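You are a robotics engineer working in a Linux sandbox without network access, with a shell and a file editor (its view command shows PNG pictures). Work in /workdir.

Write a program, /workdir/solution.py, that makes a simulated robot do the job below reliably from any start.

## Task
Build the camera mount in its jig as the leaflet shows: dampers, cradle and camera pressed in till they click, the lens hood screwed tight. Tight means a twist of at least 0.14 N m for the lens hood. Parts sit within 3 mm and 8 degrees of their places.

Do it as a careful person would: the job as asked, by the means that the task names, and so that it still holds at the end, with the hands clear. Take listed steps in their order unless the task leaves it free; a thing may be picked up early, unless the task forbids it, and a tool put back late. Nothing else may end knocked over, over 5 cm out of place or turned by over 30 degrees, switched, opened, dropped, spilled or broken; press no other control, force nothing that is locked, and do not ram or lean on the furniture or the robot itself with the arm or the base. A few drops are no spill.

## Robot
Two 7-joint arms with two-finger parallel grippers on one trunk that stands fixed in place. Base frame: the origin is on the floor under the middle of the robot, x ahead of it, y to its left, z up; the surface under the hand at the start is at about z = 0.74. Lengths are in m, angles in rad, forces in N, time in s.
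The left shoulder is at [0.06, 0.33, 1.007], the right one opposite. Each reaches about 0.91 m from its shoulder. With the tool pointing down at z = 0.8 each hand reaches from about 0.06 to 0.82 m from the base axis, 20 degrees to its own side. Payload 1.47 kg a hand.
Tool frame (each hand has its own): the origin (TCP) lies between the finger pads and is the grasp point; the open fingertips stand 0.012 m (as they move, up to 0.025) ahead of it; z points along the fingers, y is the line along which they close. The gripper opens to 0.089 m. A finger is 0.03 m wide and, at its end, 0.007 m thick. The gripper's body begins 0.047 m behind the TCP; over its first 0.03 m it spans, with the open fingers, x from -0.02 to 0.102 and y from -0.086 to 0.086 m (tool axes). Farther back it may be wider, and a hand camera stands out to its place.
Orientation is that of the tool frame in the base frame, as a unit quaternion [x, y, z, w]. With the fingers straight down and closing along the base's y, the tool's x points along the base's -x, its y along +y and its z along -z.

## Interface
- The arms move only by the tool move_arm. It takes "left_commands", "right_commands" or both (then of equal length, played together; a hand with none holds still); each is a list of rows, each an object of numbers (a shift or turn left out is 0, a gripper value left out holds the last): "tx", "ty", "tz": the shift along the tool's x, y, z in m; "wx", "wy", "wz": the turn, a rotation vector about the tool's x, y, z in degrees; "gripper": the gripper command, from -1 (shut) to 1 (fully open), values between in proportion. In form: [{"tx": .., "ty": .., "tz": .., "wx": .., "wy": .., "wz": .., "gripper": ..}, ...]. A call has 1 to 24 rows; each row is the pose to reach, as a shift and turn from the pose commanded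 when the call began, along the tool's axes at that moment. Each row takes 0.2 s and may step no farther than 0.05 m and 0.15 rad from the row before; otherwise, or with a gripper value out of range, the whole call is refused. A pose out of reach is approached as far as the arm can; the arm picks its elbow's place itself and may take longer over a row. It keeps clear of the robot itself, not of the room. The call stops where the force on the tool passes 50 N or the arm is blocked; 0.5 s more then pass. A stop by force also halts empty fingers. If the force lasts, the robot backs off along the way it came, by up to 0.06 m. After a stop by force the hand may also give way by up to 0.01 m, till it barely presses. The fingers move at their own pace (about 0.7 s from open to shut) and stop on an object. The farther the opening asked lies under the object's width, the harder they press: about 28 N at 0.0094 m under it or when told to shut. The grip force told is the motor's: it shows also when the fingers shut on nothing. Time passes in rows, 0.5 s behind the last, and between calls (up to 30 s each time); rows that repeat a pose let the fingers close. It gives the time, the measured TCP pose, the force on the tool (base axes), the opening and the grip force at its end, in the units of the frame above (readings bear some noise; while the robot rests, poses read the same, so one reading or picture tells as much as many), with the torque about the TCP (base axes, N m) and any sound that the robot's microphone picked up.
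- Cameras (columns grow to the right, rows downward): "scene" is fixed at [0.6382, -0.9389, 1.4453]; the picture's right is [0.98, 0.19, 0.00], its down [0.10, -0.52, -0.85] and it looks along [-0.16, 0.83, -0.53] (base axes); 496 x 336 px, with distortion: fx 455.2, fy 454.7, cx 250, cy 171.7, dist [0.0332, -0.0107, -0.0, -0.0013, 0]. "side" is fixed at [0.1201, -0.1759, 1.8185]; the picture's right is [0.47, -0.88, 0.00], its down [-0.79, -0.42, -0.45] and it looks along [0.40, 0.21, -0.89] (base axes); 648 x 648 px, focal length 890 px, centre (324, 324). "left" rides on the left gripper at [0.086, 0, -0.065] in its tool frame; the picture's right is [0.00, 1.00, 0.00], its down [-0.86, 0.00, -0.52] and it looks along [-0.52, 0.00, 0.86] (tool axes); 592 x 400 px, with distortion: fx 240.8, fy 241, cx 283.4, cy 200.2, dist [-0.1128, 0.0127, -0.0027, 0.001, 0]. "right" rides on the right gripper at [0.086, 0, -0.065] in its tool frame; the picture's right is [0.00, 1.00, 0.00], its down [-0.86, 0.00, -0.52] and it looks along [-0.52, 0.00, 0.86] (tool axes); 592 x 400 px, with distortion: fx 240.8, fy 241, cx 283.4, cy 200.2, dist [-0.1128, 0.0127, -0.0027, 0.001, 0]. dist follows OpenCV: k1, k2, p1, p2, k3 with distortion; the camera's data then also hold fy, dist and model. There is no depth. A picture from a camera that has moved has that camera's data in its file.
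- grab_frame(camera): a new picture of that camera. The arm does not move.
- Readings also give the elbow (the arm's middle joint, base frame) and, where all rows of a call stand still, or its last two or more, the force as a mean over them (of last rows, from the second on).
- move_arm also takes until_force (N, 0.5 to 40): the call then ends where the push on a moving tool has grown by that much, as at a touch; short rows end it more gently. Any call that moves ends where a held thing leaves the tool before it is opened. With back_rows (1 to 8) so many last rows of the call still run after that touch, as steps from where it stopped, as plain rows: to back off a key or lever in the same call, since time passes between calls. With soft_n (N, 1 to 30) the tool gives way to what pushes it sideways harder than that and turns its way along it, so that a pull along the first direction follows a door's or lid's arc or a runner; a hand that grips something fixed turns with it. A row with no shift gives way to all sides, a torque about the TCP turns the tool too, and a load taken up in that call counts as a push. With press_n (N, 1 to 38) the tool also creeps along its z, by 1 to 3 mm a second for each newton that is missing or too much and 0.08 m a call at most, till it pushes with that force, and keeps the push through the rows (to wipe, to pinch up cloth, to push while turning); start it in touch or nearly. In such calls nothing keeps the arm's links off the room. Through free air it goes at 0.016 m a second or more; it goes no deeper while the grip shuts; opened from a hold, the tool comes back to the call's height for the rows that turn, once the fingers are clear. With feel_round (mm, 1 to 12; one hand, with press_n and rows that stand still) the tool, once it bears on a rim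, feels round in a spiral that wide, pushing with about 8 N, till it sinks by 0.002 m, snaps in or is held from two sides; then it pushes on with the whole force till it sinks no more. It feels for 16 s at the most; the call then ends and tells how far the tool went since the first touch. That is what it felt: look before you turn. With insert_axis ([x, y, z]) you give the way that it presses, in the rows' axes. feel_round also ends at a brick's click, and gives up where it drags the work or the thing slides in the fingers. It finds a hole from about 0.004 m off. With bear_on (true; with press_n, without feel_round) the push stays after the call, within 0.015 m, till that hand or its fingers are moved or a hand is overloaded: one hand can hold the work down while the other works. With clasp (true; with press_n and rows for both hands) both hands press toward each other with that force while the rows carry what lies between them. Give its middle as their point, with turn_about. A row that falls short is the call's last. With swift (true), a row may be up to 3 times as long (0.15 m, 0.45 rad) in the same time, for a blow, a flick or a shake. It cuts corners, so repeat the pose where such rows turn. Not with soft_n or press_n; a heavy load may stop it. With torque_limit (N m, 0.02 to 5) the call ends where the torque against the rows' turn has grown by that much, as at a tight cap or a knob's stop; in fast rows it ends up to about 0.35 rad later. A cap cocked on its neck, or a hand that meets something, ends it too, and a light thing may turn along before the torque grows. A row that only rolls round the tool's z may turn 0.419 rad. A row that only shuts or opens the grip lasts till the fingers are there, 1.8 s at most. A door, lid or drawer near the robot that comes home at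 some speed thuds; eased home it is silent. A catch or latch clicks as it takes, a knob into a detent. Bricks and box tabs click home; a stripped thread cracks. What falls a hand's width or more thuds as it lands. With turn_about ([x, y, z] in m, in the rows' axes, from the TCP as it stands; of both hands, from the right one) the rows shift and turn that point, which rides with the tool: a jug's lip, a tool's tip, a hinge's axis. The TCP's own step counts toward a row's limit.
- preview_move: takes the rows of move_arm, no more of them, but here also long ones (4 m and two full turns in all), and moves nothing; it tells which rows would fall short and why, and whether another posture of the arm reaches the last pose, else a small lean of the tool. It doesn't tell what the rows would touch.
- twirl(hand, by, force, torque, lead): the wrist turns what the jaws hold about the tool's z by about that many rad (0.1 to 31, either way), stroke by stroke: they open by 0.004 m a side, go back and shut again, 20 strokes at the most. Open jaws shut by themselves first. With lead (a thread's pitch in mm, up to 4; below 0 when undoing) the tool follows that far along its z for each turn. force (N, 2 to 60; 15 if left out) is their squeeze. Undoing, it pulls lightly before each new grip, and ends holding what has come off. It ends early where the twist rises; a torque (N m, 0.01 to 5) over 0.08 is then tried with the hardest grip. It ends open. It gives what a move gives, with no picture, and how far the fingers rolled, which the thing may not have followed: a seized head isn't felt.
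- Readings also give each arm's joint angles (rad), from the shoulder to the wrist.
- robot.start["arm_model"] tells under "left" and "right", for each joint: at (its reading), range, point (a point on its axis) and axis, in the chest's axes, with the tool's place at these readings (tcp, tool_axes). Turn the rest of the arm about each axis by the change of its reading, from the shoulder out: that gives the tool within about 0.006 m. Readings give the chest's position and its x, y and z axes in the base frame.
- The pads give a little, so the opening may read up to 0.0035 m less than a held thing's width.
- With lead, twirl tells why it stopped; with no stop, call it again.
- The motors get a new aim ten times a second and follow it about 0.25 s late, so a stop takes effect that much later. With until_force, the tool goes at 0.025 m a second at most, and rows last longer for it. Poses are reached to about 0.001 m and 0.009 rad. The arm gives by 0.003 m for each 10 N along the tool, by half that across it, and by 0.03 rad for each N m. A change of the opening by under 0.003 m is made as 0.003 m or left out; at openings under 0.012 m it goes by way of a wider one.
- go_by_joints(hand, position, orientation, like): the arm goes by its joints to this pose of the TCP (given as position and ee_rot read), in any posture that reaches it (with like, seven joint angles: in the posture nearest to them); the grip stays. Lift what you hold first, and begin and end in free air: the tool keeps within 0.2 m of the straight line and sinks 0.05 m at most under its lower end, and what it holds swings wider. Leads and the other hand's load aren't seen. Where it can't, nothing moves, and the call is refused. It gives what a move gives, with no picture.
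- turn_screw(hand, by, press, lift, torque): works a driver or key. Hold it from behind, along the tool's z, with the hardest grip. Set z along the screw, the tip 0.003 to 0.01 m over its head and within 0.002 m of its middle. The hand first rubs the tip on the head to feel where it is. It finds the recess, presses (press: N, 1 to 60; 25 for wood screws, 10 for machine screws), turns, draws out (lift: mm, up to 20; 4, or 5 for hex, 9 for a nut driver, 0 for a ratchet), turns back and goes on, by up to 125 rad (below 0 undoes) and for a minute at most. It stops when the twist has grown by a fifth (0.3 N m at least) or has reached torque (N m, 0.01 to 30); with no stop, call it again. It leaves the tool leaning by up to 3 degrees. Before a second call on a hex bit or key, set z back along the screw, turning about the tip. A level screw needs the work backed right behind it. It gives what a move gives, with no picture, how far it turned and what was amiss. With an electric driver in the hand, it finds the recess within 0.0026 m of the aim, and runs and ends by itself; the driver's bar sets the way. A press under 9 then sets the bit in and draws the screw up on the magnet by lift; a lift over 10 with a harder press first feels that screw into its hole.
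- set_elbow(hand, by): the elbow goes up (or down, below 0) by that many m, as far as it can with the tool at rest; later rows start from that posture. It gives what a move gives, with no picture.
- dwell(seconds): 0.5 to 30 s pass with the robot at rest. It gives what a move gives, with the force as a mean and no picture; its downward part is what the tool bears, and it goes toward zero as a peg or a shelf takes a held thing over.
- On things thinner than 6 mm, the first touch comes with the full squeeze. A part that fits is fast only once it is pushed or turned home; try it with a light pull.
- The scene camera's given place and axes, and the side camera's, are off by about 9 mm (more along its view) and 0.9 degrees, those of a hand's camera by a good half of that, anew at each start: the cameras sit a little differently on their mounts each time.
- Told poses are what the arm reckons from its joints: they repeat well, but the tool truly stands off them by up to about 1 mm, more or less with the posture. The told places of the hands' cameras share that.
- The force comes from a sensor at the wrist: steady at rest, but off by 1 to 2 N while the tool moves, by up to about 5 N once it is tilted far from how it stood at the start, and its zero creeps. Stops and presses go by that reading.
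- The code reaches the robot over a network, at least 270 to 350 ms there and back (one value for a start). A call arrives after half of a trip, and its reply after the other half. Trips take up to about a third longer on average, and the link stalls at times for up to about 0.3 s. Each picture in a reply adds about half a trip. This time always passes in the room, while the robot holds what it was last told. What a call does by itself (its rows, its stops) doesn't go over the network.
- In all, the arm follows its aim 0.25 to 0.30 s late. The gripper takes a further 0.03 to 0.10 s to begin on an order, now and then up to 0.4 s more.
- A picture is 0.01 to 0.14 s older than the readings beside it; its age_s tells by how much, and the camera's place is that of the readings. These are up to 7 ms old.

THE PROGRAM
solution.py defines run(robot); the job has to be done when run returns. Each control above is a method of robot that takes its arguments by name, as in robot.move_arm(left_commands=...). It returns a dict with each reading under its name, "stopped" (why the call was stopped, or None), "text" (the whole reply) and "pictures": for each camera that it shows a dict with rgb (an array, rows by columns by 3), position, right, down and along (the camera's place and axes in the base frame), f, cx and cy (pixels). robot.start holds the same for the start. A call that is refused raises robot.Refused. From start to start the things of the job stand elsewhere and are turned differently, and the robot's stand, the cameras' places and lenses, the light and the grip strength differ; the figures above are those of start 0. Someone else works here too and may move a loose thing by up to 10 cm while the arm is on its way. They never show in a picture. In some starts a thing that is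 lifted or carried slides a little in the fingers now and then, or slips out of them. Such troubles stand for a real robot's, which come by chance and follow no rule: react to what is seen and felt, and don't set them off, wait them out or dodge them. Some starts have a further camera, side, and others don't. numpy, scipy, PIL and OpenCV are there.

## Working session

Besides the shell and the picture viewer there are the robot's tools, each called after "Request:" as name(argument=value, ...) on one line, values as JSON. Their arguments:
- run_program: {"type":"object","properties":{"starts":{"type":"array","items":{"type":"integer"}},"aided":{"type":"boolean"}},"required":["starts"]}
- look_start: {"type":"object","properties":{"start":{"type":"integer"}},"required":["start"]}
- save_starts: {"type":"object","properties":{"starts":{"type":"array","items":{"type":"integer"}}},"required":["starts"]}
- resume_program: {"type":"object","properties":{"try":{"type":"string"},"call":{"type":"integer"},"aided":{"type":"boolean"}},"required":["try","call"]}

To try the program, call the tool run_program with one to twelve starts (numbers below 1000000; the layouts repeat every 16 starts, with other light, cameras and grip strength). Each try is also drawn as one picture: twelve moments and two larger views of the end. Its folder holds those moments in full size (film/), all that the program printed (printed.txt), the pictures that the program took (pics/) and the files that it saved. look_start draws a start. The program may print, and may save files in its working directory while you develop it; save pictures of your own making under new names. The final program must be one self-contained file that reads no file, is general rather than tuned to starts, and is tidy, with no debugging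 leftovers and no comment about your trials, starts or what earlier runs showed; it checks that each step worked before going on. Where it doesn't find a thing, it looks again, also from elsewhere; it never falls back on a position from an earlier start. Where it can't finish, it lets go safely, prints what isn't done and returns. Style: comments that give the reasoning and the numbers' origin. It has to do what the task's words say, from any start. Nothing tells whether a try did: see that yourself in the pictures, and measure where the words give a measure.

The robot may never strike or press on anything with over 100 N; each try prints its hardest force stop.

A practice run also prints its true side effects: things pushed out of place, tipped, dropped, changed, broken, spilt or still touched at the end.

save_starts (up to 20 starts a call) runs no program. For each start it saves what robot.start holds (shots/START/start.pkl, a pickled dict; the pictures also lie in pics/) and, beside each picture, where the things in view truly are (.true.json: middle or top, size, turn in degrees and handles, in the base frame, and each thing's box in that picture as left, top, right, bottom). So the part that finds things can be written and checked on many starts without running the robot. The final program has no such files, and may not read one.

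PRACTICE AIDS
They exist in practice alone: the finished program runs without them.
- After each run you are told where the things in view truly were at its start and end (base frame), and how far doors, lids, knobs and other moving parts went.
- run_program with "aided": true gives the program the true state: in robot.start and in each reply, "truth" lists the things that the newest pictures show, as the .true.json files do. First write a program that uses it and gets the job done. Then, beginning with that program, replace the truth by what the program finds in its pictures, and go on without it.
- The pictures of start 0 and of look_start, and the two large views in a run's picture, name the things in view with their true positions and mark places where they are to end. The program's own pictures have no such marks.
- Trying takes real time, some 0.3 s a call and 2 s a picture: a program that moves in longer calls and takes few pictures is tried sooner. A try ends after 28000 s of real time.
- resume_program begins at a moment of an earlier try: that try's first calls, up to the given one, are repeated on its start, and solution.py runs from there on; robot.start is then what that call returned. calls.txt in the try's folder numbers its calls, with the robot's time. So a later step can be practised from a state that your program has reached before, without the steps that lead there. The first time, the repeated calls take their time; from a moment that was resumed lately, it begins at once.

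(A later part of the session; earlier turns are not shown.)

```bash
cd /workdir; ls; ls dev; wc -l dev/*.py; cat dev/p0_head.py dev/p1_arm.py
```

```text
dev
mont.py
pics
runs
shots
solution.py
start0
summ.py
cal.pkl
cal2.pkl
cal3.pkl
collect1.py
off.py
p0_head.py
p1_arm.py
p1b_shapes.py
p2_view.py
p3_table.py
p4_parts.py
probe2.py
probe_lib.py
vl.py
   69 dev/collect1.py
   49 dev/off.py
  105 dev/p0_head.py
  176 dev/p1_arm.py
   81 dev/p1b_shapes.py
  192 dev/p2_view.py
   96 dev/p3_table.py
  162 dev/p4_parts.py
   25 dev/probe2.py
   51 dev/probe_lib.py
   75 dev/vl.py
 1081 total
"""Build the mapping-camera mount in its jig: four dampers, cradle, camera, lens hood.

Each hand camera is first calibrated on the hanger plate.  Every part is then found by
colour and shape, measured by fitting its model to close pictures, gripped with a grasp
that is checked for reach and clearance, measured again in the hand, and pressed home
(or screwed tight) under force control.  Lengths are in m, forces in N, angles in degrees
unless they are joint angles; poses are 4 x 4 matrices in the base frame.
"""
import functools
import itertools
from dataclasses import dataclass

import cv2
import numpy as np
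from scipy import ndimage
from scipy.spatial.transform import Rotation

MM = 0.001
UP = np.array([0.0, 0.0, 1.0])
SIDE = {"left": 1, "right": -1}
OTHER = {"left": "right", "right": "left"}


class Setback(Exception):
    """A step went wrong in a way that looking again and retrying may mend."""


# ---------------------------------------------------------------- poses

def pose(position=(0, 0, 0), rotation=np.eye(3)):
    T = np.eye(4)
    T[:3, :3], T[:3, 3] = rotation, position
    return T


def inv(T):
    return pose(-T[:3, :3].T @ T[:3, 3], T[:3, :3].T)


def apply(T, points):
    return np.asarray(points) @ T[:3, :3].T + T[:3, 3]


def moved(T, pieces):
    return [apply(T, piece) for piece in pieces]


def shifted(T, by):
    return pose(T[:3, 3] + by, T[:3, :3])


def unit(v):
    return v / np.maximum(np.linalg.norm(v, axis=-1, keepdims=True), 1e-12)


def rot(vector):
    """Rotation matrix of a rotation vector in rad."""
    return cv2.Rodrigues(np.array(vector, float))[0]


def rotvec(R):
    return Rotation.from_matrix(R).as_rotvec()


def about(axis, degrees):
    return rot(np.radians(degrees) * np.eye(3)["xyz".index(axis)])


def swing(a, b):
    """The least rotation that takes the unit vector a to b."""
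    axis = np.cross(a, b)
    if np.linalg.norm(axis) < 1e-9:
        axis = np.cross(a, np.eye(3)[np.argmin(np.abs(a))])
    return rot(unit(axis) * np.arccos(np.clip(a @ b, -1, 1)))


def angle(a, b):
    return np.degrees(np.arccos(np.clip(unit(a) @ unit(b), -1, 1)))


def wrap(degrees, period=360):
    return (degrees + period / 2) % period - period / 2


DOWN = np.diag([-1.0, 1.0, -1.0])   # fingers down, closing along y, hand camera toward the robot


def attitude(yaw, pitch=0):
    """The tool pointing down, turned by yaw and pitched about its closing line (> 0: camera side up)."""
    return about("z", yaw) @ DOWN @ about("y", pitch)


def yaw_and_lean(R):
    """Split a tool orientation into a yaw and the lean (rotation vector) that rides with it."""
    level = swing(R[:, 2], -UP) @ R @ DOWN
    yaw = np.degrees(np.arctan2(level[1, 0], level[0, 0]))
    return yaw, rotvec(about("z", -yaw) @ R @ DOWN)


def between(A, B, turn, s):
    """The pose a share s of the way from A to B, with the yaw changing by `turn` in all."""
    (yaw, lean_a), (_, lean_b) = yaw_and_lean(A[:3, :3]), yaw_and_lean(B[:3, :3])
    R = about("z", yaw + s * turn) @ rot(lean_a + s * (lean_b - lean_a)) @ DOWN
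    return pose(A[:3, 3] + s * (B[:3, 3] - A[:3, 3]), R)


# ---------------------------------------------------------------- the arms

FULL_GAP = 0.0888


def fingertip(gap):
    """How far the fingertips stand ahead of the TCP: 12 mm open, 25 mm at most.

    They swing on links 55 mm long, which stand parallel to the tool at a gap of 18 mm.
    """
    return np.sqrt(0.055 ** 2 - (gap / 2 - 0.009) ** 2) - 0.030


class Arm:
    """One arm: its kinematics, its readings and its moves."""

    def __init__(self, robot, name):
        self.robot, self.name, self.side = robot, name, SIDE[name]
        self.reply = robot.start
        model, chest = robot.start["arm_model"][name], np.array(robot.start["chest position"])
        self.q0 = np.array(model["at"])
        self.points = np.array(model["point"]) + chest
        self.axes = unit(np.array(model["axis"]))
        self.tool0 = pose(model["tcp"] + chest, Rotation.from_matrix(np.array(model["tool_axes"]).T).as_matrix())
        self.shoulder = self.points[0]
        self.sounds = []
        picture = robot.start["pictures"][name]
        axes = Rotation.from_matrix(np.array([picture[key] for key in ("right", "down", "along")]).T).as_matrix()
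        self.mount = inv(self.tool) @ pose(picture["position"], axes)       # as told, till it is calibrated
        self.table_colour = None
        self.parked = False

    # -- readings

    def read(self, key):
        return np.array(self.reply[f"{self.name}_{key}"], float)

    @property
    def tool(self):
        return pose(self.read("position"), Rotation.from_quat(self.read("ee_rot")).as_matrix())

    @property
    def joints(self):
        return self.read("joint angles")

    @property
    def gap(self):
        return float(self.read("finger_gap"))

    @property
    def force(self):
        return self.read("mean force" if f"{self.name}_mean force" in self.reply else "wrist_force")

    # -- kinematics

    def forward(self, q):
        """The tool's pose and each joint's point and axis at the joint angles q."""
        R, t = np.eye(3), np.zeros(3)
        points, axes = np.empty((7, 3)), np.empty((7, 3))
        for i, change in enumerate(q - self.q0):
            points[i], axes[i] = R @ self.points[i] + t, R @ self.axes[i]
            R = R @ rot(self.axes[i] * change)
            t = points[i] - R @ self.points[i]
        return pose(t, R) @ self.tool0, points, axes

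    def jacobian(self, q):
        T, points, axes = self.forward(q)
        return T, np.vstack([np.cross(axes, T[:3, 3] - points).T, axes.T])

    def bearing(self, T):
        return np.degrees(np.arctan2(T[1, 3] - self.shoulder[1], T[0, 3] - self.shoulder[0]))

    def posture(self, T):
        """Joint angles that reach T with the elbow straight up (joint 3 at 0), or None.

        The bounds keep 13 mm short of the stretched arm (joint 4), away from the straight
        wrist (joint 6) and 0.2 rad inside the roll's range: at that limit the arm would
        swing its elbow far round, toward the robot itself.
        """
        if np.linalg.norm(T[:3, 3] - 0.247 * T[:3, 2] - self.shoulder) > 0.725:
            return None                 # the wrist, 0.247 behind the TCP, is beyond the links' sum
        bearing = self.bearing(T)
        roll = wrap(yaw_and_lean(T[:3, :3])[0] - bearing - 180)
        q = np.array([-self.side * np.radians(bearing), 0.5, 0, 1.6, 0, 1.1, self.side * np.radians(roll)])
        free = [0, 1, 3, 4, 5, 6]
        for _ in range(25):
            now, J = self.jacobian(q)
            miss = np.r_[T[:3, 3] - now[:3, 3], rotvec(T[:3, :3] @ now[:3, :3].T)]
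            if np.abs(miss).max() < 2e-4:
                q[6] = (q[6] + np.pi) % (2 * np.pi) - np.pi
                easy = 0.8 < q[3] < 2.75 and abs(q[4]) < 1.7 and 0.35 < q[5] < 2.7 and abs(q[6]) < 2.85
                return q if easy else None
            J = J[:, free]
            step = np.linalg.solve(J.T @ J + 1e-5 * np.eye(6), J.T @ miss)
            q[free] += step / max(1, np.abs(step).max() / 0.4)
        return None

    def turn_between(self, A, roll, B):
        """The change of yaw from A (reached with joint 7 at `roll`) to B that stays within its range."""
        q = self.posture(B)
        change = wrap(yaw_and_lean(B[:3, :3])[0] - yaw_and_lean(A[:3, :3])[0])
        if q is None:
            return change
        wanted = self.side * np.degrees(q[6] - roll) + self.bearing(B) - self.bearing(A)
        return wanted + wrap(change - wanted)

    # -- moves

    def call(self, control, **arguments):
        self.reply = getattr(self.robot, control)(**arguments)
        self.parked = False
        if "heard" in self.reply:
            self.sounds.append(str(self.reply["heard"]))
        return self.reply["stopped"]

    def rows(self, steps, **options):
        """Play poses that are given relative to the commanded pose; returns why the call stopped."""
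        rows = [dict(zip(("tx", "ty", "tz", "wx", "wy", "wz"),
                         map(float, np.r_[S[:3, 3], np.degrees(rotvec(S[:3, :3]))]))) for S in steps]
        return self.call("move_arm", **{self.name + "_commands": rows}, **options)

    def nudge(self, by, step=2 * MM, **options):
        """Shift the commanded pose (base axes), whatever load bends the arm at the moment."""
        by = self.tool[:3, :3].T @ by
        n = int(np.clip(np.ceil(np.linalg.norm(by) / step), 1, 22))
        return self.rows([pose(by * min(i / n, 1)) for i in range(1, n + 3)], **options)

    def line(self, goal, step=0.035):
        """Go straight to a pose through free air, easing in and out."""
        start = self.tool
        turn = self.turn_between(start, self.joints[6], goal)
        lean = np.linalg.norm(yaw_and_lean(goal[:3, :3])[1] - yaw_and_lean(start[:3, :3])[1])
        # Rows may step 0.05 m and 0.15 rad; a call holds 24 rows and here stays under half a turn.
        n = int(max(np.linalg.norm(goal[:3, 3] - start[:3, 3]) / step, (abs(np.radians(turn)) + lean) / 0.14)) + 1
        shares = np.cumsum(np.r_[0.5, np.ones(n - 1), 0.5]) / n
        for part in np.array_split(shares, len(shares) // 21 + 1):
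            path = [between(start, goal, turn, s) for s in part]
            origin = start if part[0] == shares[0] else reached
            stopped = self.rows([inv(origin) @ T for T in path])
            reached = path[-1]
            if stopped:
                raise Setback(f"the {self.name} arm was {stopped}")
        miss = inv(self.tool) @ goal
        if np.linalg.norm(miss[:3, 3]) > 6 * MM or np.linalg.norm(rotvec(miss[:3, :3])) > 0.06:
            raise Setback(f"the {self.name} arm fell short of its goal")

    def rest(self, seconds=0.5):
        self.call("dwell", seconds=seconds)

    def settle(self, goal):
        """Take out the last millimetre: moves end about that far off while the arm still creeps."""
        for _ in range(3):
            self.rest()
            miss = inv(self.tool) @ goal
            if np.linalg.norm(miss[:3, 3]) < 0.35 * MM and np.linalg.norm(rotvec(miss[:3, :3])) < 0.006:
                return
            self.rows([miss])
        self.rest()

    def grip(self, gap):
        """Open to that gap; 0 shuts with the full squeeze."""
        command = float(np.clip(2 * gap / FULL_GAP - 1, -1, 1))
        self.call("move_arm", **{self.name + "_commands": [{"gripper": command}]})

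    def by_joints(self, goal):
        self.call("go_by_joints", hand=self.name, position=goal[:3, 3].tolist(),
                  orientation=Rotation.from_matrix(goal[:3, :3]).as_quat().tolist(),
                  like=self.posture(goal).tolist())

    def look(self):
        """A picture from rest, as it is older than the pose that comes with it."""
        if self.name + "_mean force" not in self.reply:
            self.rest()
        return View(self.robot.grab_frame(camera=self.name)["pictures"][self.name], self)
```

```bash
cd /workdir; cat dev/p1b_shapes.py dev/p2_view.py
```

```text
# ---------------------------------------------------------------- shapes
# A solid is a list of convex pieces, each given by its corner points.  The sizes (in mm
# here) are measured from pictures; a part's frame has its origin in its middle, z up.

def prism(outline, low, high):
    return np.vstack([np.c_[outline, np.full(len(outline), z)] for z in (low, high)]) * MM


def slab(length, width, low, high, corner=0.0):
    turn = np.radians([q * 90 + a for q in range(4) for a in (np.linspace(0, 90, 6) if corner else [45])])
    way = np.c_[np.cos(turn), np.sin(turn)]
    signs = np.repeat([[1, 1], [-1, 1], [-1, -1], [1, -1]], len(turn) // 4, axis=0)
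    return prism(signs * [length / 2 - corner, width / 2 - corner] + corner * way, low, high)


def lathed(*profile):
    """A round piece from (radius, height) pairs."""
    turn = np.arange(32) * np.pi / 16
    return np.vstack([np.c_[r * np.cos(turn), r * np.sin(turn), np.full(32, z)] for r, z in profile]) * MM


BALL, COLLAR = -2.5, 7                  # heights of a damper's ball and of its upper collar's top
DAMPER = [lathed((3.2, -20), (3.2, -12)), lathed((7.3, -12), (7.3, -10)),
          lathed(*[(9.2 * np.cos(a), BALL + 9.5 * np.sin(a)) for a in np.linspace(-0.8, 0.8, 7)]),
          lathed((7.3, 5), (7.3, COLLAR)), lathed((3.5, COLLAR), (3.5, 14.5), (2, 19.5))]
CRADLE = [slab(108, 58, -6.5, -3.5, 7), slab(64, 46, -3.5, 6.5)]
BODY, BODY_TOP = [slab(57.6, 39.6, -26, 8)], [slab(57.6, 39.6, 7.9, 8)]
BARREL, NOSE, LENS = [lathed((17.3, 8), (17.3, 22))], [lathed((15, 22), (15, 26))], [lathed((12.4, 26))]
HOOD = [lathed((19.3, -9), (20.3, 9))]  # its shaded foot shows a little narrower than it is
PLATE = [slab(122, 78, -4, 0, 9)]       # its frame lies on its top face
CLAMPS = [slab(72, 100, -20, 2), slab(144, 56, -20, 2)]     # where the jig hides the plate's edge
JIG = [slab(144, 100, -26, 2), slab(158, 104, -26, -20)]
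PLATE_HEIGHT = 25.5 * MM
# The leaflet is a tent; its frame lies in the middle of its front foot, x pointing back.
LEAFLET = [np.array([(x, y, z) for y in (-210, 210) for x, z in ((0, 0), (128, 265), (189, 0))]) * MM]


def leaflet_steps(swell):
    """The leaflet as a stair of boxes, `swell` mm larger all round."""
    return [block((z * 128 / 265 - swell, 189 + swell), [(-210 - swell, 0), (210 + swell, z + 10 + swell),
                                                         (210 + swell, 0), (-210 - swell, z + 10 + swell)])
            for z in range(0, 265, 10)]


def block(xs, corners):
    return np.array([(x, y, z) for x in xs for y, z in corners]) * MM


def fingers(gap, swell=0.0):
    """Both fingers with their links in the tool frame, tips first, `swell` mm larger all round."""
    tip, half = fingertip(gap) / MM, gap / 2 / MM
    return [block((-15 - swell, 15 + swell),
                  [(side * (half + y), tip + z) for y, z in ((-swell, front + swell), (a + swell, front + swell),
                                                              (b + swell, back), (-swell, back))])
            for front, back, a, b in ((0, -18, 7.3, 7.3), (-18, -41, 8.2, 8.2), (-41, -52, 15, 20), (-52, -72, 27, 42))
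            for side in (-1, 1)]


# Behind the fingers: the linkage's root, the body with the wrist, the hand camera and its arm.
HAND = [block(xs, [(y, z) for y in (-half, half) for z in zs])
        for xs, half, zs in (((-20, 20), 62, (-58, -85)), ((-40, 40), 62, (-85, -160)), ((-62, 45), 45, (-140, -260)),
                             ((62, 106), 22, (-47, -95)), ((40, 106), 14, (-95, -175)))]


def skin(pieces, spacing):
    """Points all over the boxes that bound the pieces."""
    points = []
    for piece in pieces:
        ticks = [np.linspace(a, b, int((b - a) / spacing) + 2) for a, b in zip(piece.min(0), piece.max(0))]
        grid = np.stack(np.meshgrid(*ticks, indexing="ij"), -1)
        shell = np.ones(grid.shape[:3], bool)
        shell[1:-1, 1:-1, 1:-1] = False
        points.append(grid[shell])
    return np.vstack(points)


@functools.lru_cache
def hand_skin(gap_mm):
    return np.vstack([skin(fingers(gap_mm * MM), 4 * MM), skin(HAND, 9 * MM)])


# ---------------------------------------------------------------- pictures

def disc(radius):
    return cv2.getStructuringElement(cv2.MORPH_ELLIPSE, (2 * int(radius) + 1,) * 2)


class View:
    """A hand camera's picture, with its geometry and its colours told apart."""

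    def __init__(self, picture, arm):
        self.arm, self.tool, self.gap = arm, arm.tool, arm.gap
        self.focal, self.centre = np.array([picture["f"], picture["fy"]]), np.array([picture["cx"], picture["cy"]])
        self.dist = np.array(picture["dist"], float)
        self.size = np.array(picture["rgb"].shape[1::-1])
        self.maps = self.colour_maps(picture["rgb"].astype(np.float32))
        self.fingers = moved(self.tool, fingers(self.gap, 1.5))
        self.hand = self.mask(moved(self.tool, fingers(self.gap, 4)))
        self.hand[350:] = True          # the palm

    def colour_maps(self, rgb):
        """Maps that are near 0 on the table and near 1 on what they are named for.

        Colours are taken relative to the table's, which takes out exposure and colour cast.
        In ln(red / blue) the camera's body then reads 0.07, paper 0.11, the fixtures 0.17.
        """
        smooth = cv2.GaussianBlur(rgb, (0, 0), 1.0)
        above_fingers = smooth[:240:3, ::3].reshape(-1, 3) + 1
        if self.arm.table_colour is not None:
            ratio = above_fingers / self.arm.table_colour
            alike = (np.ptp(np.log(ratio), axis=1) < 0.05) & (ratio[:, 1] > 0.6)
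            above_fingers = above_fingers[alike] if alike.mean() > 0.1 else self.arm.table_colour[None]
        self.arm.table_colour = np.median(above_fingers, axis=0)
        r, g, b = np.moveaxis(rgb / self.arm.table_colour, 2, 0)
        warmth = np.log((smooth[..., 0] / self.arm.table_colour[0] + 0.03)
                        / (smooth[..., 2] / self.arm.table_colour[2] + 0.03))
        light = (r + g + b) / 3
        return {"blue": np.maximum(b - r, 0) / 0.68, "red": np.maximum(np.minimum(r - b, r + 2 * b - 3 * g), 0),
                "orange": np.maximum(np.minimum(r - b, 3 * (g - b)) - 0.1, 0), "dark": (1 - light) / 0.7,
                "light": light, "warmth": warmth, "pale": np.minimum(np.abs(warmth), 0.1) / 0.1}

    @property
    def camera(self):
        return self.tool @ self.arm.mount

    @property
    def eye(self):
        return self.camera[:3, 3]

    def pinhole(self, points):
        P = apply(inv(self.camera), points)
        return P[..., :2] / np.maximum(P[..., 2:], 1e-3)

    def project(self, points):
        """Pixels of points; those beyond the lens's field land far outside the picture."""
        x, y = np.moveaxis(self.pinhole(points), -1, 0)
        k1, k2, p1, p2, k3 = self.dist
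        r = np.minimum(x * x + y * y, 5)
        scale = 1 + r * (k1 + r * (k2 + r * k3))
        return self.centre + self.focal * np.stack([x * scale + 2 * p1 * x * y + p2 * (r + 2 * x * x),
                                                    y * scale + 2 * p2 * x * y + p1 * (r + 2 * y * y)], -1)

    def rays(self, pixels):
        """Unit directions of sight, in the base frame."""
        pixels = np.asarray(pixels, float)
        flat = cv2.undistortPointsIter(((pixels - self.centre) / self.focal).reshape(-1, 1, 2), np.eye(3), self.dist,
                                       None, None, (cv2.TERM_CRITERIA_COUNT, 25, 0)).reshape(-1, 2)
        return unit(np.c_[flat, np.ones(len(flat))] @ self.camera[:3, :3].T).reshape(pixels.shape[:-1] + (3,))

    def inside(self, pixels, margin=3):
        return ((pixels > margin) & (pixels < self.size - 1 - margin)).all(-1)

    @staticmethod
    def sample(image, pixels, order=1):
        return ndimage.map_coordinates(image, [pixels[..., 1], pixels[..., 0]], order=order, mode="nearest")

    def hull(self, piece):
        """The corners that bound a convex piece in this view, in order, with their pinhole coordinates."""
        flat = self.pinhole(piece)
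        order = cv2.convexHull(flat.astype(np.float32), returnPoints=False)[:, 0]
        return piece[order], flat[order]

    def covers(self, pieces, points, margin=0.0):
        """Which points lie, in the picture, within any of the pieces or `margin` pixels round them."""
        flat, covered = self.pinhole(points), np.zeros(np.shape(points)[:-1], bool)
        for piece in pieces:
            corners = self.hull(piece)[1]
            outward = unit(np.roll(corners, -1, 0) - corners) @ [[0, -1], [1, 0]]
            covered |= (flat @ outward.T - (corners * outward).sum(1)).max(-1) < margin / self.focal[0]
        return covered

    def mask(self, pieces, margin=0):
        """The pixels that the pieces fill, and `margin` more round them."""
        filled = np.zeros(self.size[::-1], np.uint8)
        for piece in pieces:
            corners = self.hull(piece)[0]
            # Straight edges are bent by the lens, so each is drawn in eight parts.
            rim = np.linspace(corners, np.roll(corners, -1, 0), 8, endpoint=False, axis=1).reshape(-1, 3)
            cv2.fillPoly(filled, [np.clip(np.round(self.project(rim)), -3e4, 3e4).astype(np.int32)], 1)
        return cv2.dilate(filled, disc(margin)) > 0

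    def tallest(self):
        """For each pixel, how tall (mm) a thing of its colour can be; thin fringes of mixed colour are left out."""
        warmth, light, tall = self.maps["warmth"], self.maps["light"], np.zeros(self.size[::-1], np.float32)
        coloured = (self.maps["red"] > 0.3) | (self.maps["blue"] > 0.35)
        for height, radius, mask in ((14, 1, warmth > 0.06), (19, 0, self.maps["orange"] > 0.3), (41, 0, coloured),
                                     (53, 3, ((warmth > 0.045) & (warmth < 0.125)) | ((light < 0.4) & ~coloured))):
            tall[cv2.morphologyEx(mask.astype(np.uint8), cv2.MORPH_OPEN, disc(radius)) > 0] = height
        return tall

    def outline(self, pieces, hiding=()):
        """Points every 2 pixels along a solid's outline, with their pixels and outward normals there."""
        points, tangents = [], []
        for i, piece in enumerate(pieces):
            corners, flat = self.hull(piece)
            steps = np.roll(corners, -1, 0) - corners
            lengths = np.minimum(np.linalg.norm(np.roll(flat, -1, 0) - flat, axis=1) * self.focal[0], 2000)
            along = np.interp(np.arange(1, lengths.sum(), 2), np.r_[0, np.cumsum(lengths)], np.arange(len(flat) + 1))
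            side = along.astype(int)
            spots = corners[side] + steps[side] * (along - side)[:, None]
            free = ~self.covers(pieces[:i] + pieces[i + 1:], spots, 0.5) & ~self.covers(hiding, spots, 2)
            points.append(spots[free])
            tangents.append(unit(steps[side][free]))
        points, tangents = np.vstack(points), np.vstack(tangents)
        seen = self.inside(self.project(points))
        points, pixels = points[seen], self.project(points[seen])
        return points, pixels, unit(self.project(points + 0.1 * MM * tangents[seen]) - pixels) @ [[0, -1], [1, 0]]

    def edges(self, name, pixels, normals, reach):
        """How far along each normal the map falls most steeply, and that slope (per pixel)."""
        t = np.arange(-reach - 2, reach + 2.1, 0.5)
        profile = self.sample(self.maps[name], pixels[:, None] + t[:, None] * normals[:, None])
        slope = -2 * ndimage.gaussian_filter1d(profile, 1.5, axis=1, order=1)
        best = 4 + (slope * np.exp(-0.3 * (t / reach) ** 2))[:, 4:-4].argmax(1)
        a, b, c = (slope[np.arange(len(best)), best + k] for k in (-1, 0, 1))
        return t[best] + 0.5 * np.clip((a - c) / np.minimum(2 * (a - 2 * b + c), -1e-9), -1, 1), b


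def fit(layers, views, T, spread, axes=np.eye(3), reach=8, calibrate=False):
    """Move a model from the pose T till its outlines lie on the edges in the pictures.

    Each layer is (map's name, pieces, pieces that hide them).  `spread` is how far off T may
    be: three shifts (mm) and three turns (degrees) about `axes`; edges are sought `reach`
    pixels far.  With `calibrate`, the camera's place on the hand is fitted too, helped by
    the fingertips' outlines.  Returns the pose and the share of the outline that lies
    within a pixel of an edge.
    """
    arm, mount = views[0].arm, views[0].arm.mount
    # After the pose: the blur's pull on all edges (pixels), the mount, the fingers' play (pixels).
    sigma = np.r_[np.multiply(spread[:3], MM), np.radians(spread[3:]), 0.2, [6 * MM] * 3, [0.01] * 3, 2.0]
    x = np.zeros(14 if calibrate else 7)

    def placed(x):
        change = x * sigma[:len(x)]
        if calibrate:
            arm.mount = mount @ pose(change[7:10], rot(change[10:13]))
        return pose(T[:3, 3] + axes @ change[:3], rot(axes @ change[3:6]) @ T[:3, :3])

    def misses(x):
        P, result = placed(x), []
        for view, on_model, points, found, normals in marks:
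            pixels = view.project(apply(P, points) if on_model else points)
            if not on_model:
                pixels[:, 0] += np.sign(pixels[:, 0] - view.centre[0]) * x[13] * sigma[13]
            result.append(((pixels - found) * normals).sum(1) + x[6] * sigma[6])
        return np.concatenate(result)

    for span in (reach, reach * 0.7, reach * 0.4 + 1, 2.5, 2):
        P, marks, total = placed(x), [], 0
        for view in views:
            outlines = [(True, name, moved(P, pieces), moved(P, hiding) + view.fingers)
                        for name, pieces, hiding in layers]
            if calibrate and span <= 6:
                hand = moved(view.tool @ pose([0, 0, -1.4 * MM]), fingers(view.gap + 1.3 * MM))
                outlines.append((False, "dark", hand[:2], hand[2:]))
            for on_model, name, pieces, hiding in outlines:
                points, pixels, normals = view.outline(pieces, hiding)
                offset, slope = view.edges(name, pixels, normals, span)
                found, clear = pixels + offset[:, None] * normals, slope > 0.04
                points = apply(inv(P), points) if on_model else points
                marks.append((view, on_model, points[clear], found[clear], normals[clear]))
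                total += len(points)
        for _ in range(3):
            r = misses(x)
            if len(r) < 12:
                return placed(0 * x), 0.0
            J = np.array([(misses(x + 1e-3 * step) - r) / 1e-3 for step in np.eye(len(x))]).T
            # Neighbouring points err alike: a view counts as 20 readings good to 0.3 pixels.
            weight = 20 * len(views) / len(r) / 0.3 ** 2 / (1 + (r / (0.5 * span)) ** 2) ** 2
            x = x - np.linalg.solve(J.T @ (J * weight[:, None]) + np.eye(len(x)), J.T @ (weight * r) + x)
    return placed(x), float((np.abs(misses(x)) < 1).sum() / total)
```

```bash
cd /workdir; cat dev/p3_table.py dev/p4_parts.py
```

```text
# ---------------------------------------------------------------- the table

CELL = 2 * MM
GRID = np.stack(np.meshgrid(np.arange(0.27, 1.13, CELL), np.arange(-0.56, 0.56, CELL), indexing="ij"), -1)


def cell_of(points):
    index = np.round((np.asarray(points)[..., :2] - GRID[0, 0]) / CELL).astype(int)
    return np.clip(index, 0, np.array(GRID.shape[:2]) - 1)


def charts(views, images, unseen, height, cells=GRID):
    """One image of each view laid on a level plane, masked where that view shows nothing of use."""
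    points, layers = np.dstack([cells, np.full(cells.shape[:2], height)]), []
    for view, image, blind in zip(views, images, unseen):
        pixels = view.project(points)
        layers.append(np.ma.array(view.sample(image, pixels, 0),
                                  mask=~view.inside(pixels) | view.sample(view.hand | blind, pixels, 0)))
    return np.ma.stack(layers)


def find_rectangle(views, name, height, hiding, inner, outer, yaws):
    """The pose at which a map is highest within `inner` against the rest of `outer`, and by how much.

    Both rectangles are given as (from x, to x, half y).
    """
    image = charts(views, [view.maps[name] for view in views], [view.mask(hiding, 4) for view in views], height)
    image = np.clip(image.mean(0).filled(0), 0, 1)
    n = int(np.hypot(np.abs(outer[:2]).max(), outer[2]) / CELL)
    offsets, best = np.moveaxis(np.mgrid[-n:n + 1, -n:n + 1], 0, -1) * CELL, (None, -1)
    for yaw in yaws:
        x, y = np.moveaxis(offsets @ about("z", yaw)[:2, :2], -1, 0)
        core, whole = ((x > a) & (x < b) & (np.abs(y) < half) for a, b, half in (inner, outer))
        rim = whole & ~core
        match = cv2.filter2D(image, -1, core / core.sum() - rim / rim.sum(), borderType=cv2.BORDER_CONSTANT)
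        if match.max() > best[1]:
            best = pose(np.r_[GRID.reshape(-1, 2)[match.argmax()], height], about("z", yaw)), match.max()
    return best


class Table:
    """How high things stand over the table, and what room that leaves a hand."""

    MARGINS = (2, 4, 6, 9, 12)          # mm

    def __init__(self):
        self.level = 0.74               # as the robot's sheet has it, till the plate is measured
        self.loose = np.zeros(GRID.shape[:2], np.float32)       # heights in mm, from pictures
        self.set_solids([])

    def set_solids(self, pieces):
        """Enter the things whose shape and place are known."""
        self.solid = np.zeros_like(self.loose)
        for piece in sorted(pieces, key=lambda piece: piece[:, 2].max()):
            corners = cv2.convexHull(cell_of(piece)[:, ::-1].astype(np.int32))
            cv2.fillConvexPoly(self.solid, corners, (piece[:, 2].max() - self.level) / MM)
        self.swell()

    def swell(self):
        self.heights = np.maximum(self.loose, self.solid)
        swollen = [cv2.dilate(self.heights, disc(margin * MM / CELL + 0.5)) for margin in self.MARGINS]
        self.swollen = [np.where(h > 0, self.level + (h + margin) * MM, 0) for h, margin in zip(swollen, self.MARGINS)]

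    def note(self, views, known, centre=None, without=()):
        """Carve the loose things' heights from views: a spot is taken if all see a thing there that may be so tall.

        Where the `known` solids hide the table, the old heights stay.  `without` is the thing to be picked.
        """
        window = np.s_[:, :] if centre is None else tuple(np.s_[max(i - 90, 0):i + 90] for i in cell_of(centre))
        unseen = [view.mask(known, 3) for view in views]
        images = [np.where(view.mask(without, 3), 99, view.tallest()) for view in views]
        old, new = self.loose[window], 0
        for height in (3, 13, 18, 26, 33, 40, 46, 52):
            tall = charts(views, images, unseen, self.level + height * MM, GRID[window])
            taken = ((tall.min(0) >= height) & (tall.min(0) < 99)).filled(False)
            new = np.where(np.where(tall.count(0) > 1, taken, old > height), height + 1, new)
        self.loose[window] = ndimage.grey_opening(new, size=(2, 2))
        self.swell()

    def room(self, points):
        """The margin in mm (12 at most) that points keep from all things; 0 if under 2, or if they touch the table."""
        if points[:, 2].min() < self.level + 1.2 * MM:
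            return 0
        index, room = tuple(cell_of(points).T), 0
        for margin, tops in zip(self.MARGINS, self.swollen):
            if (points[:, 2] < tops[index]).any():
                break
            room = margin
        return room

    def free_spots(self, radius):
        """Places with no thing within that radius, 20 mm apart."""
        distance = ndimage.distance_transform_edt(self.heights == 0) * CELL
        return GRID[::10, ::10][distance[::10, ::10] > radius]


# ---------------------------------------------------------------- the parts

@dataclass
class Grasp:
    tool: np.ndarray                    # the tool's pose in the part's frame
    gap: float                          # what the shut fingers read
    opening: float
    cost: float
    use: str                            # "fit": it can be fitted so; "pass": handed over; "shift": only moved


def grasp(yaw, pitch, point, gap, slack, cost, use, across=0.0, depth=0.0):
    """A grasp with `point` of the part `depth` behind the fingertips and `across` off their middle (all mm)."""
    R = attitude(yaw, pitch)
    on_pads = [across * MM, 0, fingertip(gap * MM) - depth * MM]
    return Grasp(pose(np.multiply(point, MM) - R @ on_pads, R), gap * MM, (gap + slack) * MM, cost, use)


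def corner_drop(pitch):
    """How much lower (mm) than its middle the corner of a pitched fingertip, 30 mm wide, lies."""
    return 15 * abs(np.sin(np.radians(pitch)))


@dataclass
class Kind:
    name: str
    colour: str                         # the map in which it is sought
    area: tuple                         # least and most of that colour which it shows, mm2
    patch: float                        # height of that patch's middle in the part's frame, mm
    layers: list                        # for fit()
    solid: list
    turn: int                           # it is the same when turned about its z by this
    rests: list                         # orientations to try in a fit
    grasps: list
    sure: float                         # a fit with a smaller share of its outline on edges is not it
    lead_in: float                      # how far over its seat it first meets its counterpart

    @property
    def turns(self):
        return [pose(rotation=about("z", yaw)) for yaw in range(0, 360, self.turn)]


def upright(step=180):
    return [about("z", yaw) for yaw in range(0, 180, step)]


def on_its_side(step):
    return [about("z", yaw) @ about("y", 90) for yaw in range(0, 360, step)]


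# A standing damper is held by its upper stem with the fingertips 2 mm over the collar, which then
# takes the push.  A lying one is held by the ball, 9.5 mm off the pads' middle so that the stem
# stands free for the other hand; where that leaves no room, anyhow, to lay it in the open first.
DAMPER_GRASPS = (
    [grasp(0, pitch, (0, 0, COLLAR + 2 + 6.4 * np.tan(np.radians(abs(pitch)))), 7, 17, abs(pitch) / 8, "fit")
     for pitch in (0, 10, -10, 20, -20, 30, -30)]
    + [grasp(0, side * 90 + tilt, (0, 0, BALL), 17.8, 12, cost + abs(tilt) / 5, "pass" if across > 0 else "shift",
             across=-side * across, depth=depth)
       for side in (1, -1) for across in (9.5, 0, -9.5)
       for tilt, depth, cost in ((0, 6.5, 0), (0, 3.5, 3), (12, 3.5, 1), (-12, 3.5, 1))]
    + [Grasp(grasp(0, 0, (0, 0, 0), 39.5, 12, 0, "", across=across, depth=6.5).tool, 39.5 * MM, 51 * MM, 6, "shift")
       for across in ()])
# The cradle is held across its pocket, the fingertips 2 mm over the flange.
CRADLE_GRASPS = [grasp(0, pitch, (0, 0, -1.5 + corner_drop(pitch)), 45.1, 13, abs(pitch) / 4, "fit")
                 for pitch in (0, 8, -8, 16, -16)]
# The camera is held across its body, the fingertips 6 mm over where the cradle's walls will be.
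CAMERA_GRASPS = [grasp(yaw, pitch, (0, 0, -10 + corner_drop(pitch)), gap, 14, abs(pitch) / 6 + (gap > 50), "fit")
                 for yaw, gap in ((0, 40), (90, 58)) for pitch in (0, 10, -10, 20, -20, 30, -30, 38, -38)]
# The hood can only be screwed by a tool that stands on its axis.
HOOD_GRASPS = [grasp(0, pitch, (0, 0, -5.5 + corner_drop(pitch)), 40.4, 14, abs(pitch) / 8, "shift" if pitch else "fit")
               for pitch in (0, 12, -12, 22, -22, 32, -32)]

DAMPERS = Kind("damper", "blue", (130, 700), BALL, [("blue", DAMPER, [])], DAMPER, 15,
               upright() + on_its_side(30), DAMPER_GRASPS, 0.75, 8 * MM)
CRADLES = Kind("cradle", "red", (2500, 9000), -3.5, [("red", CRADLE, [])], CRADLE, 180,
               upright(15), CRADLE_GRASPS, 0.7, 13 * MM)
CAMERAS = Kind("camera", "dark", (550, 2000), 18,
               [("dark", LENS, []), ("dark", BARREL, NOSE), ("pale", BODY, BARREL + NOSE),
                ("light", BODY_TOP, BARREL + NOSE)], BODY + BARREL + NOSE, 180,
               upright(15), CAMERA_GRASPS, 0.5, 10 * MM)
HOODS = Kind("lens hood", "orange", (300, 2000), 0, [("orange", HOOD, [])], HOOD, 15,
             upright() + on_its_side(30)[:6], HOOD_GRASPS, 0.6, 2 * MM)


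def patches(kind, view, level, known):
    """Lines of sight to the patches of a kind's colour and size that show whole and are no known thing."""
    mask = (view.maps[kind.colour] > (0.72 if kind is CAMERAS else 0.4)).astype(np.uint8)
    pixel = (view.eye[2] - level - 30 * MM) / view.focal[0] / MM
    if kind is CAMERAS:                 # bridge the bright ring round the lens; drop holes and the plate's rim
        mask = cv2.morphologyEx(mask, cv2.MORPH_CLOSE, disc(2.5 / pixel + 1))
        mask = cv2.morphologyEx(mask, cv2.MORPH_OPEN, disc(8 / pixel))
    count, labels, stats, _ = cv2.connectedComponentsWithStats(mask)
    cut = set(labels[view.hand]) | set(labels[[0, -1]].ravel()) | set(labels[:, [0, -1]].ravel())
    rays = []
    for label in set(np.flatnonzero(stats[:, cv2.CC_STAT_AREA] > 15)) - cut - {0}:
        rim = cv2.convexHull(np.argwhere(labels == label)[:, ::-1].astype(np.int32))[:, 0]
        sight = view.rays(rim)
        if len(rim) < 3 or sight[:, 2].max() > -0.2:
            continue
        moments = cv2.moments(((level + 20 * MM - view.eye[2]) * sight[:, :2] / sight[:, 2:] / MM).astype(np.float32))
        if not moments["m00"]:
            continue
        ray = unit(np.array([moments["m10"] / moments["m00"] * MM, moments["m01"] / moments["m00"] * MM,
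                             level + 20 * MM - view.eye[2]]))
        area = moments["m00"] * -ray[2]
        if kind.area[0] < area < kind.area[1] * 1.6 and not view.covers(known, view.eye + ray * 0.1):
            rays.append(ray)
    return rays


def sightings(kind, views, level, known):
    """The points in which lines of sight to a kind's patches meet, those that most views agree on first."""
    lines = [(view.eye, ray) for view in views for ray in patches(kind, view, level, known)]
    tolerance = (3 + np.sqrt(kind.area[0]) / 5) * MM
    found = []
    while len(lines) > 1:
        eyes, rays = (np.array(column) for column in zip(*lines))
        across = np.eye(3) - rays[:, :, None] * rays[:, None]
        options = []
        for i, j in itertools.combinations(range(len(lines)), 2):
            if angle(rays[i], rays[j]) > 10 and np.linalg.norm(eyes[i] - eyes[j]) > 0.02:
                point = np.linalg.solve(across[i] + across[j], across[i] @ eyes[i] + across[j] @ eyes[j])
                agree = np.linalg.norm(np.einsum("nij,nj->ni", across, point - eyes), axis=1) < tolerance
                if agree[i] and agree[j] and -0.01 < point[2] - level < 0.13:
                    options.append((agree.sum() - (point[2] - level), agree))    # of equals, the lower one
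        if not options:
            break
        agree = max(options, key=lambda option: option[0])[1]
        found.append(np.linalg.solve(across[agree].sum(0), np.einsum("nij,nj->i", across[agree], eyes[agree])))
        lines = [line for line, used in zip(lines, agree) if not used]
    return found


def lowest(kind, P):
    return min(apply(P, piece)[:, 2].min() for piece in kind.solid)


def measure(kind, views, point, level):
    """The pose of the part whose patch lies at `point`, or None if it has not the part's shape."""
    best, score = None, 0
    for R in kind.rests:
        P, share = fit(kind.layers, views, pose(point - R[:, 2] * kind.patch * MM, R), (6, 6, 5, 6, 6, 15),
                       reach=14 if kind is CRADLES else 8)
        if share > score:
            best, score = P, share
        if score > 0.95:
            break
    if score < kind.sure:
        return None
    # What is within a few degrees of level is taken as level, and then as on the table if within 3 mm of it.
    tilt, slack = angle(best[:3, 2], UP), 3 if kind is CRADLES else 9
    if abs(wrap(tilt, 90)) < slack:
        axis = UP if tilt < 45 else unit(best[:3, 2] * [1, 1, 0])
        best = pose(best[:3, 3], swing(best[:3, 2], axis) @ best[:3, :3])
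        if tilt > 45 and kind.turn < 180:
            best[:3, :3] = np.array([-UP, np.cross(UP, axis), axis]).T
        gap = lowest(kind, best) - level
        best = shifted(best, -UP * gap) if abs(gap) < 3 * MM else best
        best = fit(kind.layers, views, best, (3, 3, 0.3 if abs(gap) < 3 * MM else 3, 0.01, 0.01, 3), reach=4)[0]
    return best
```

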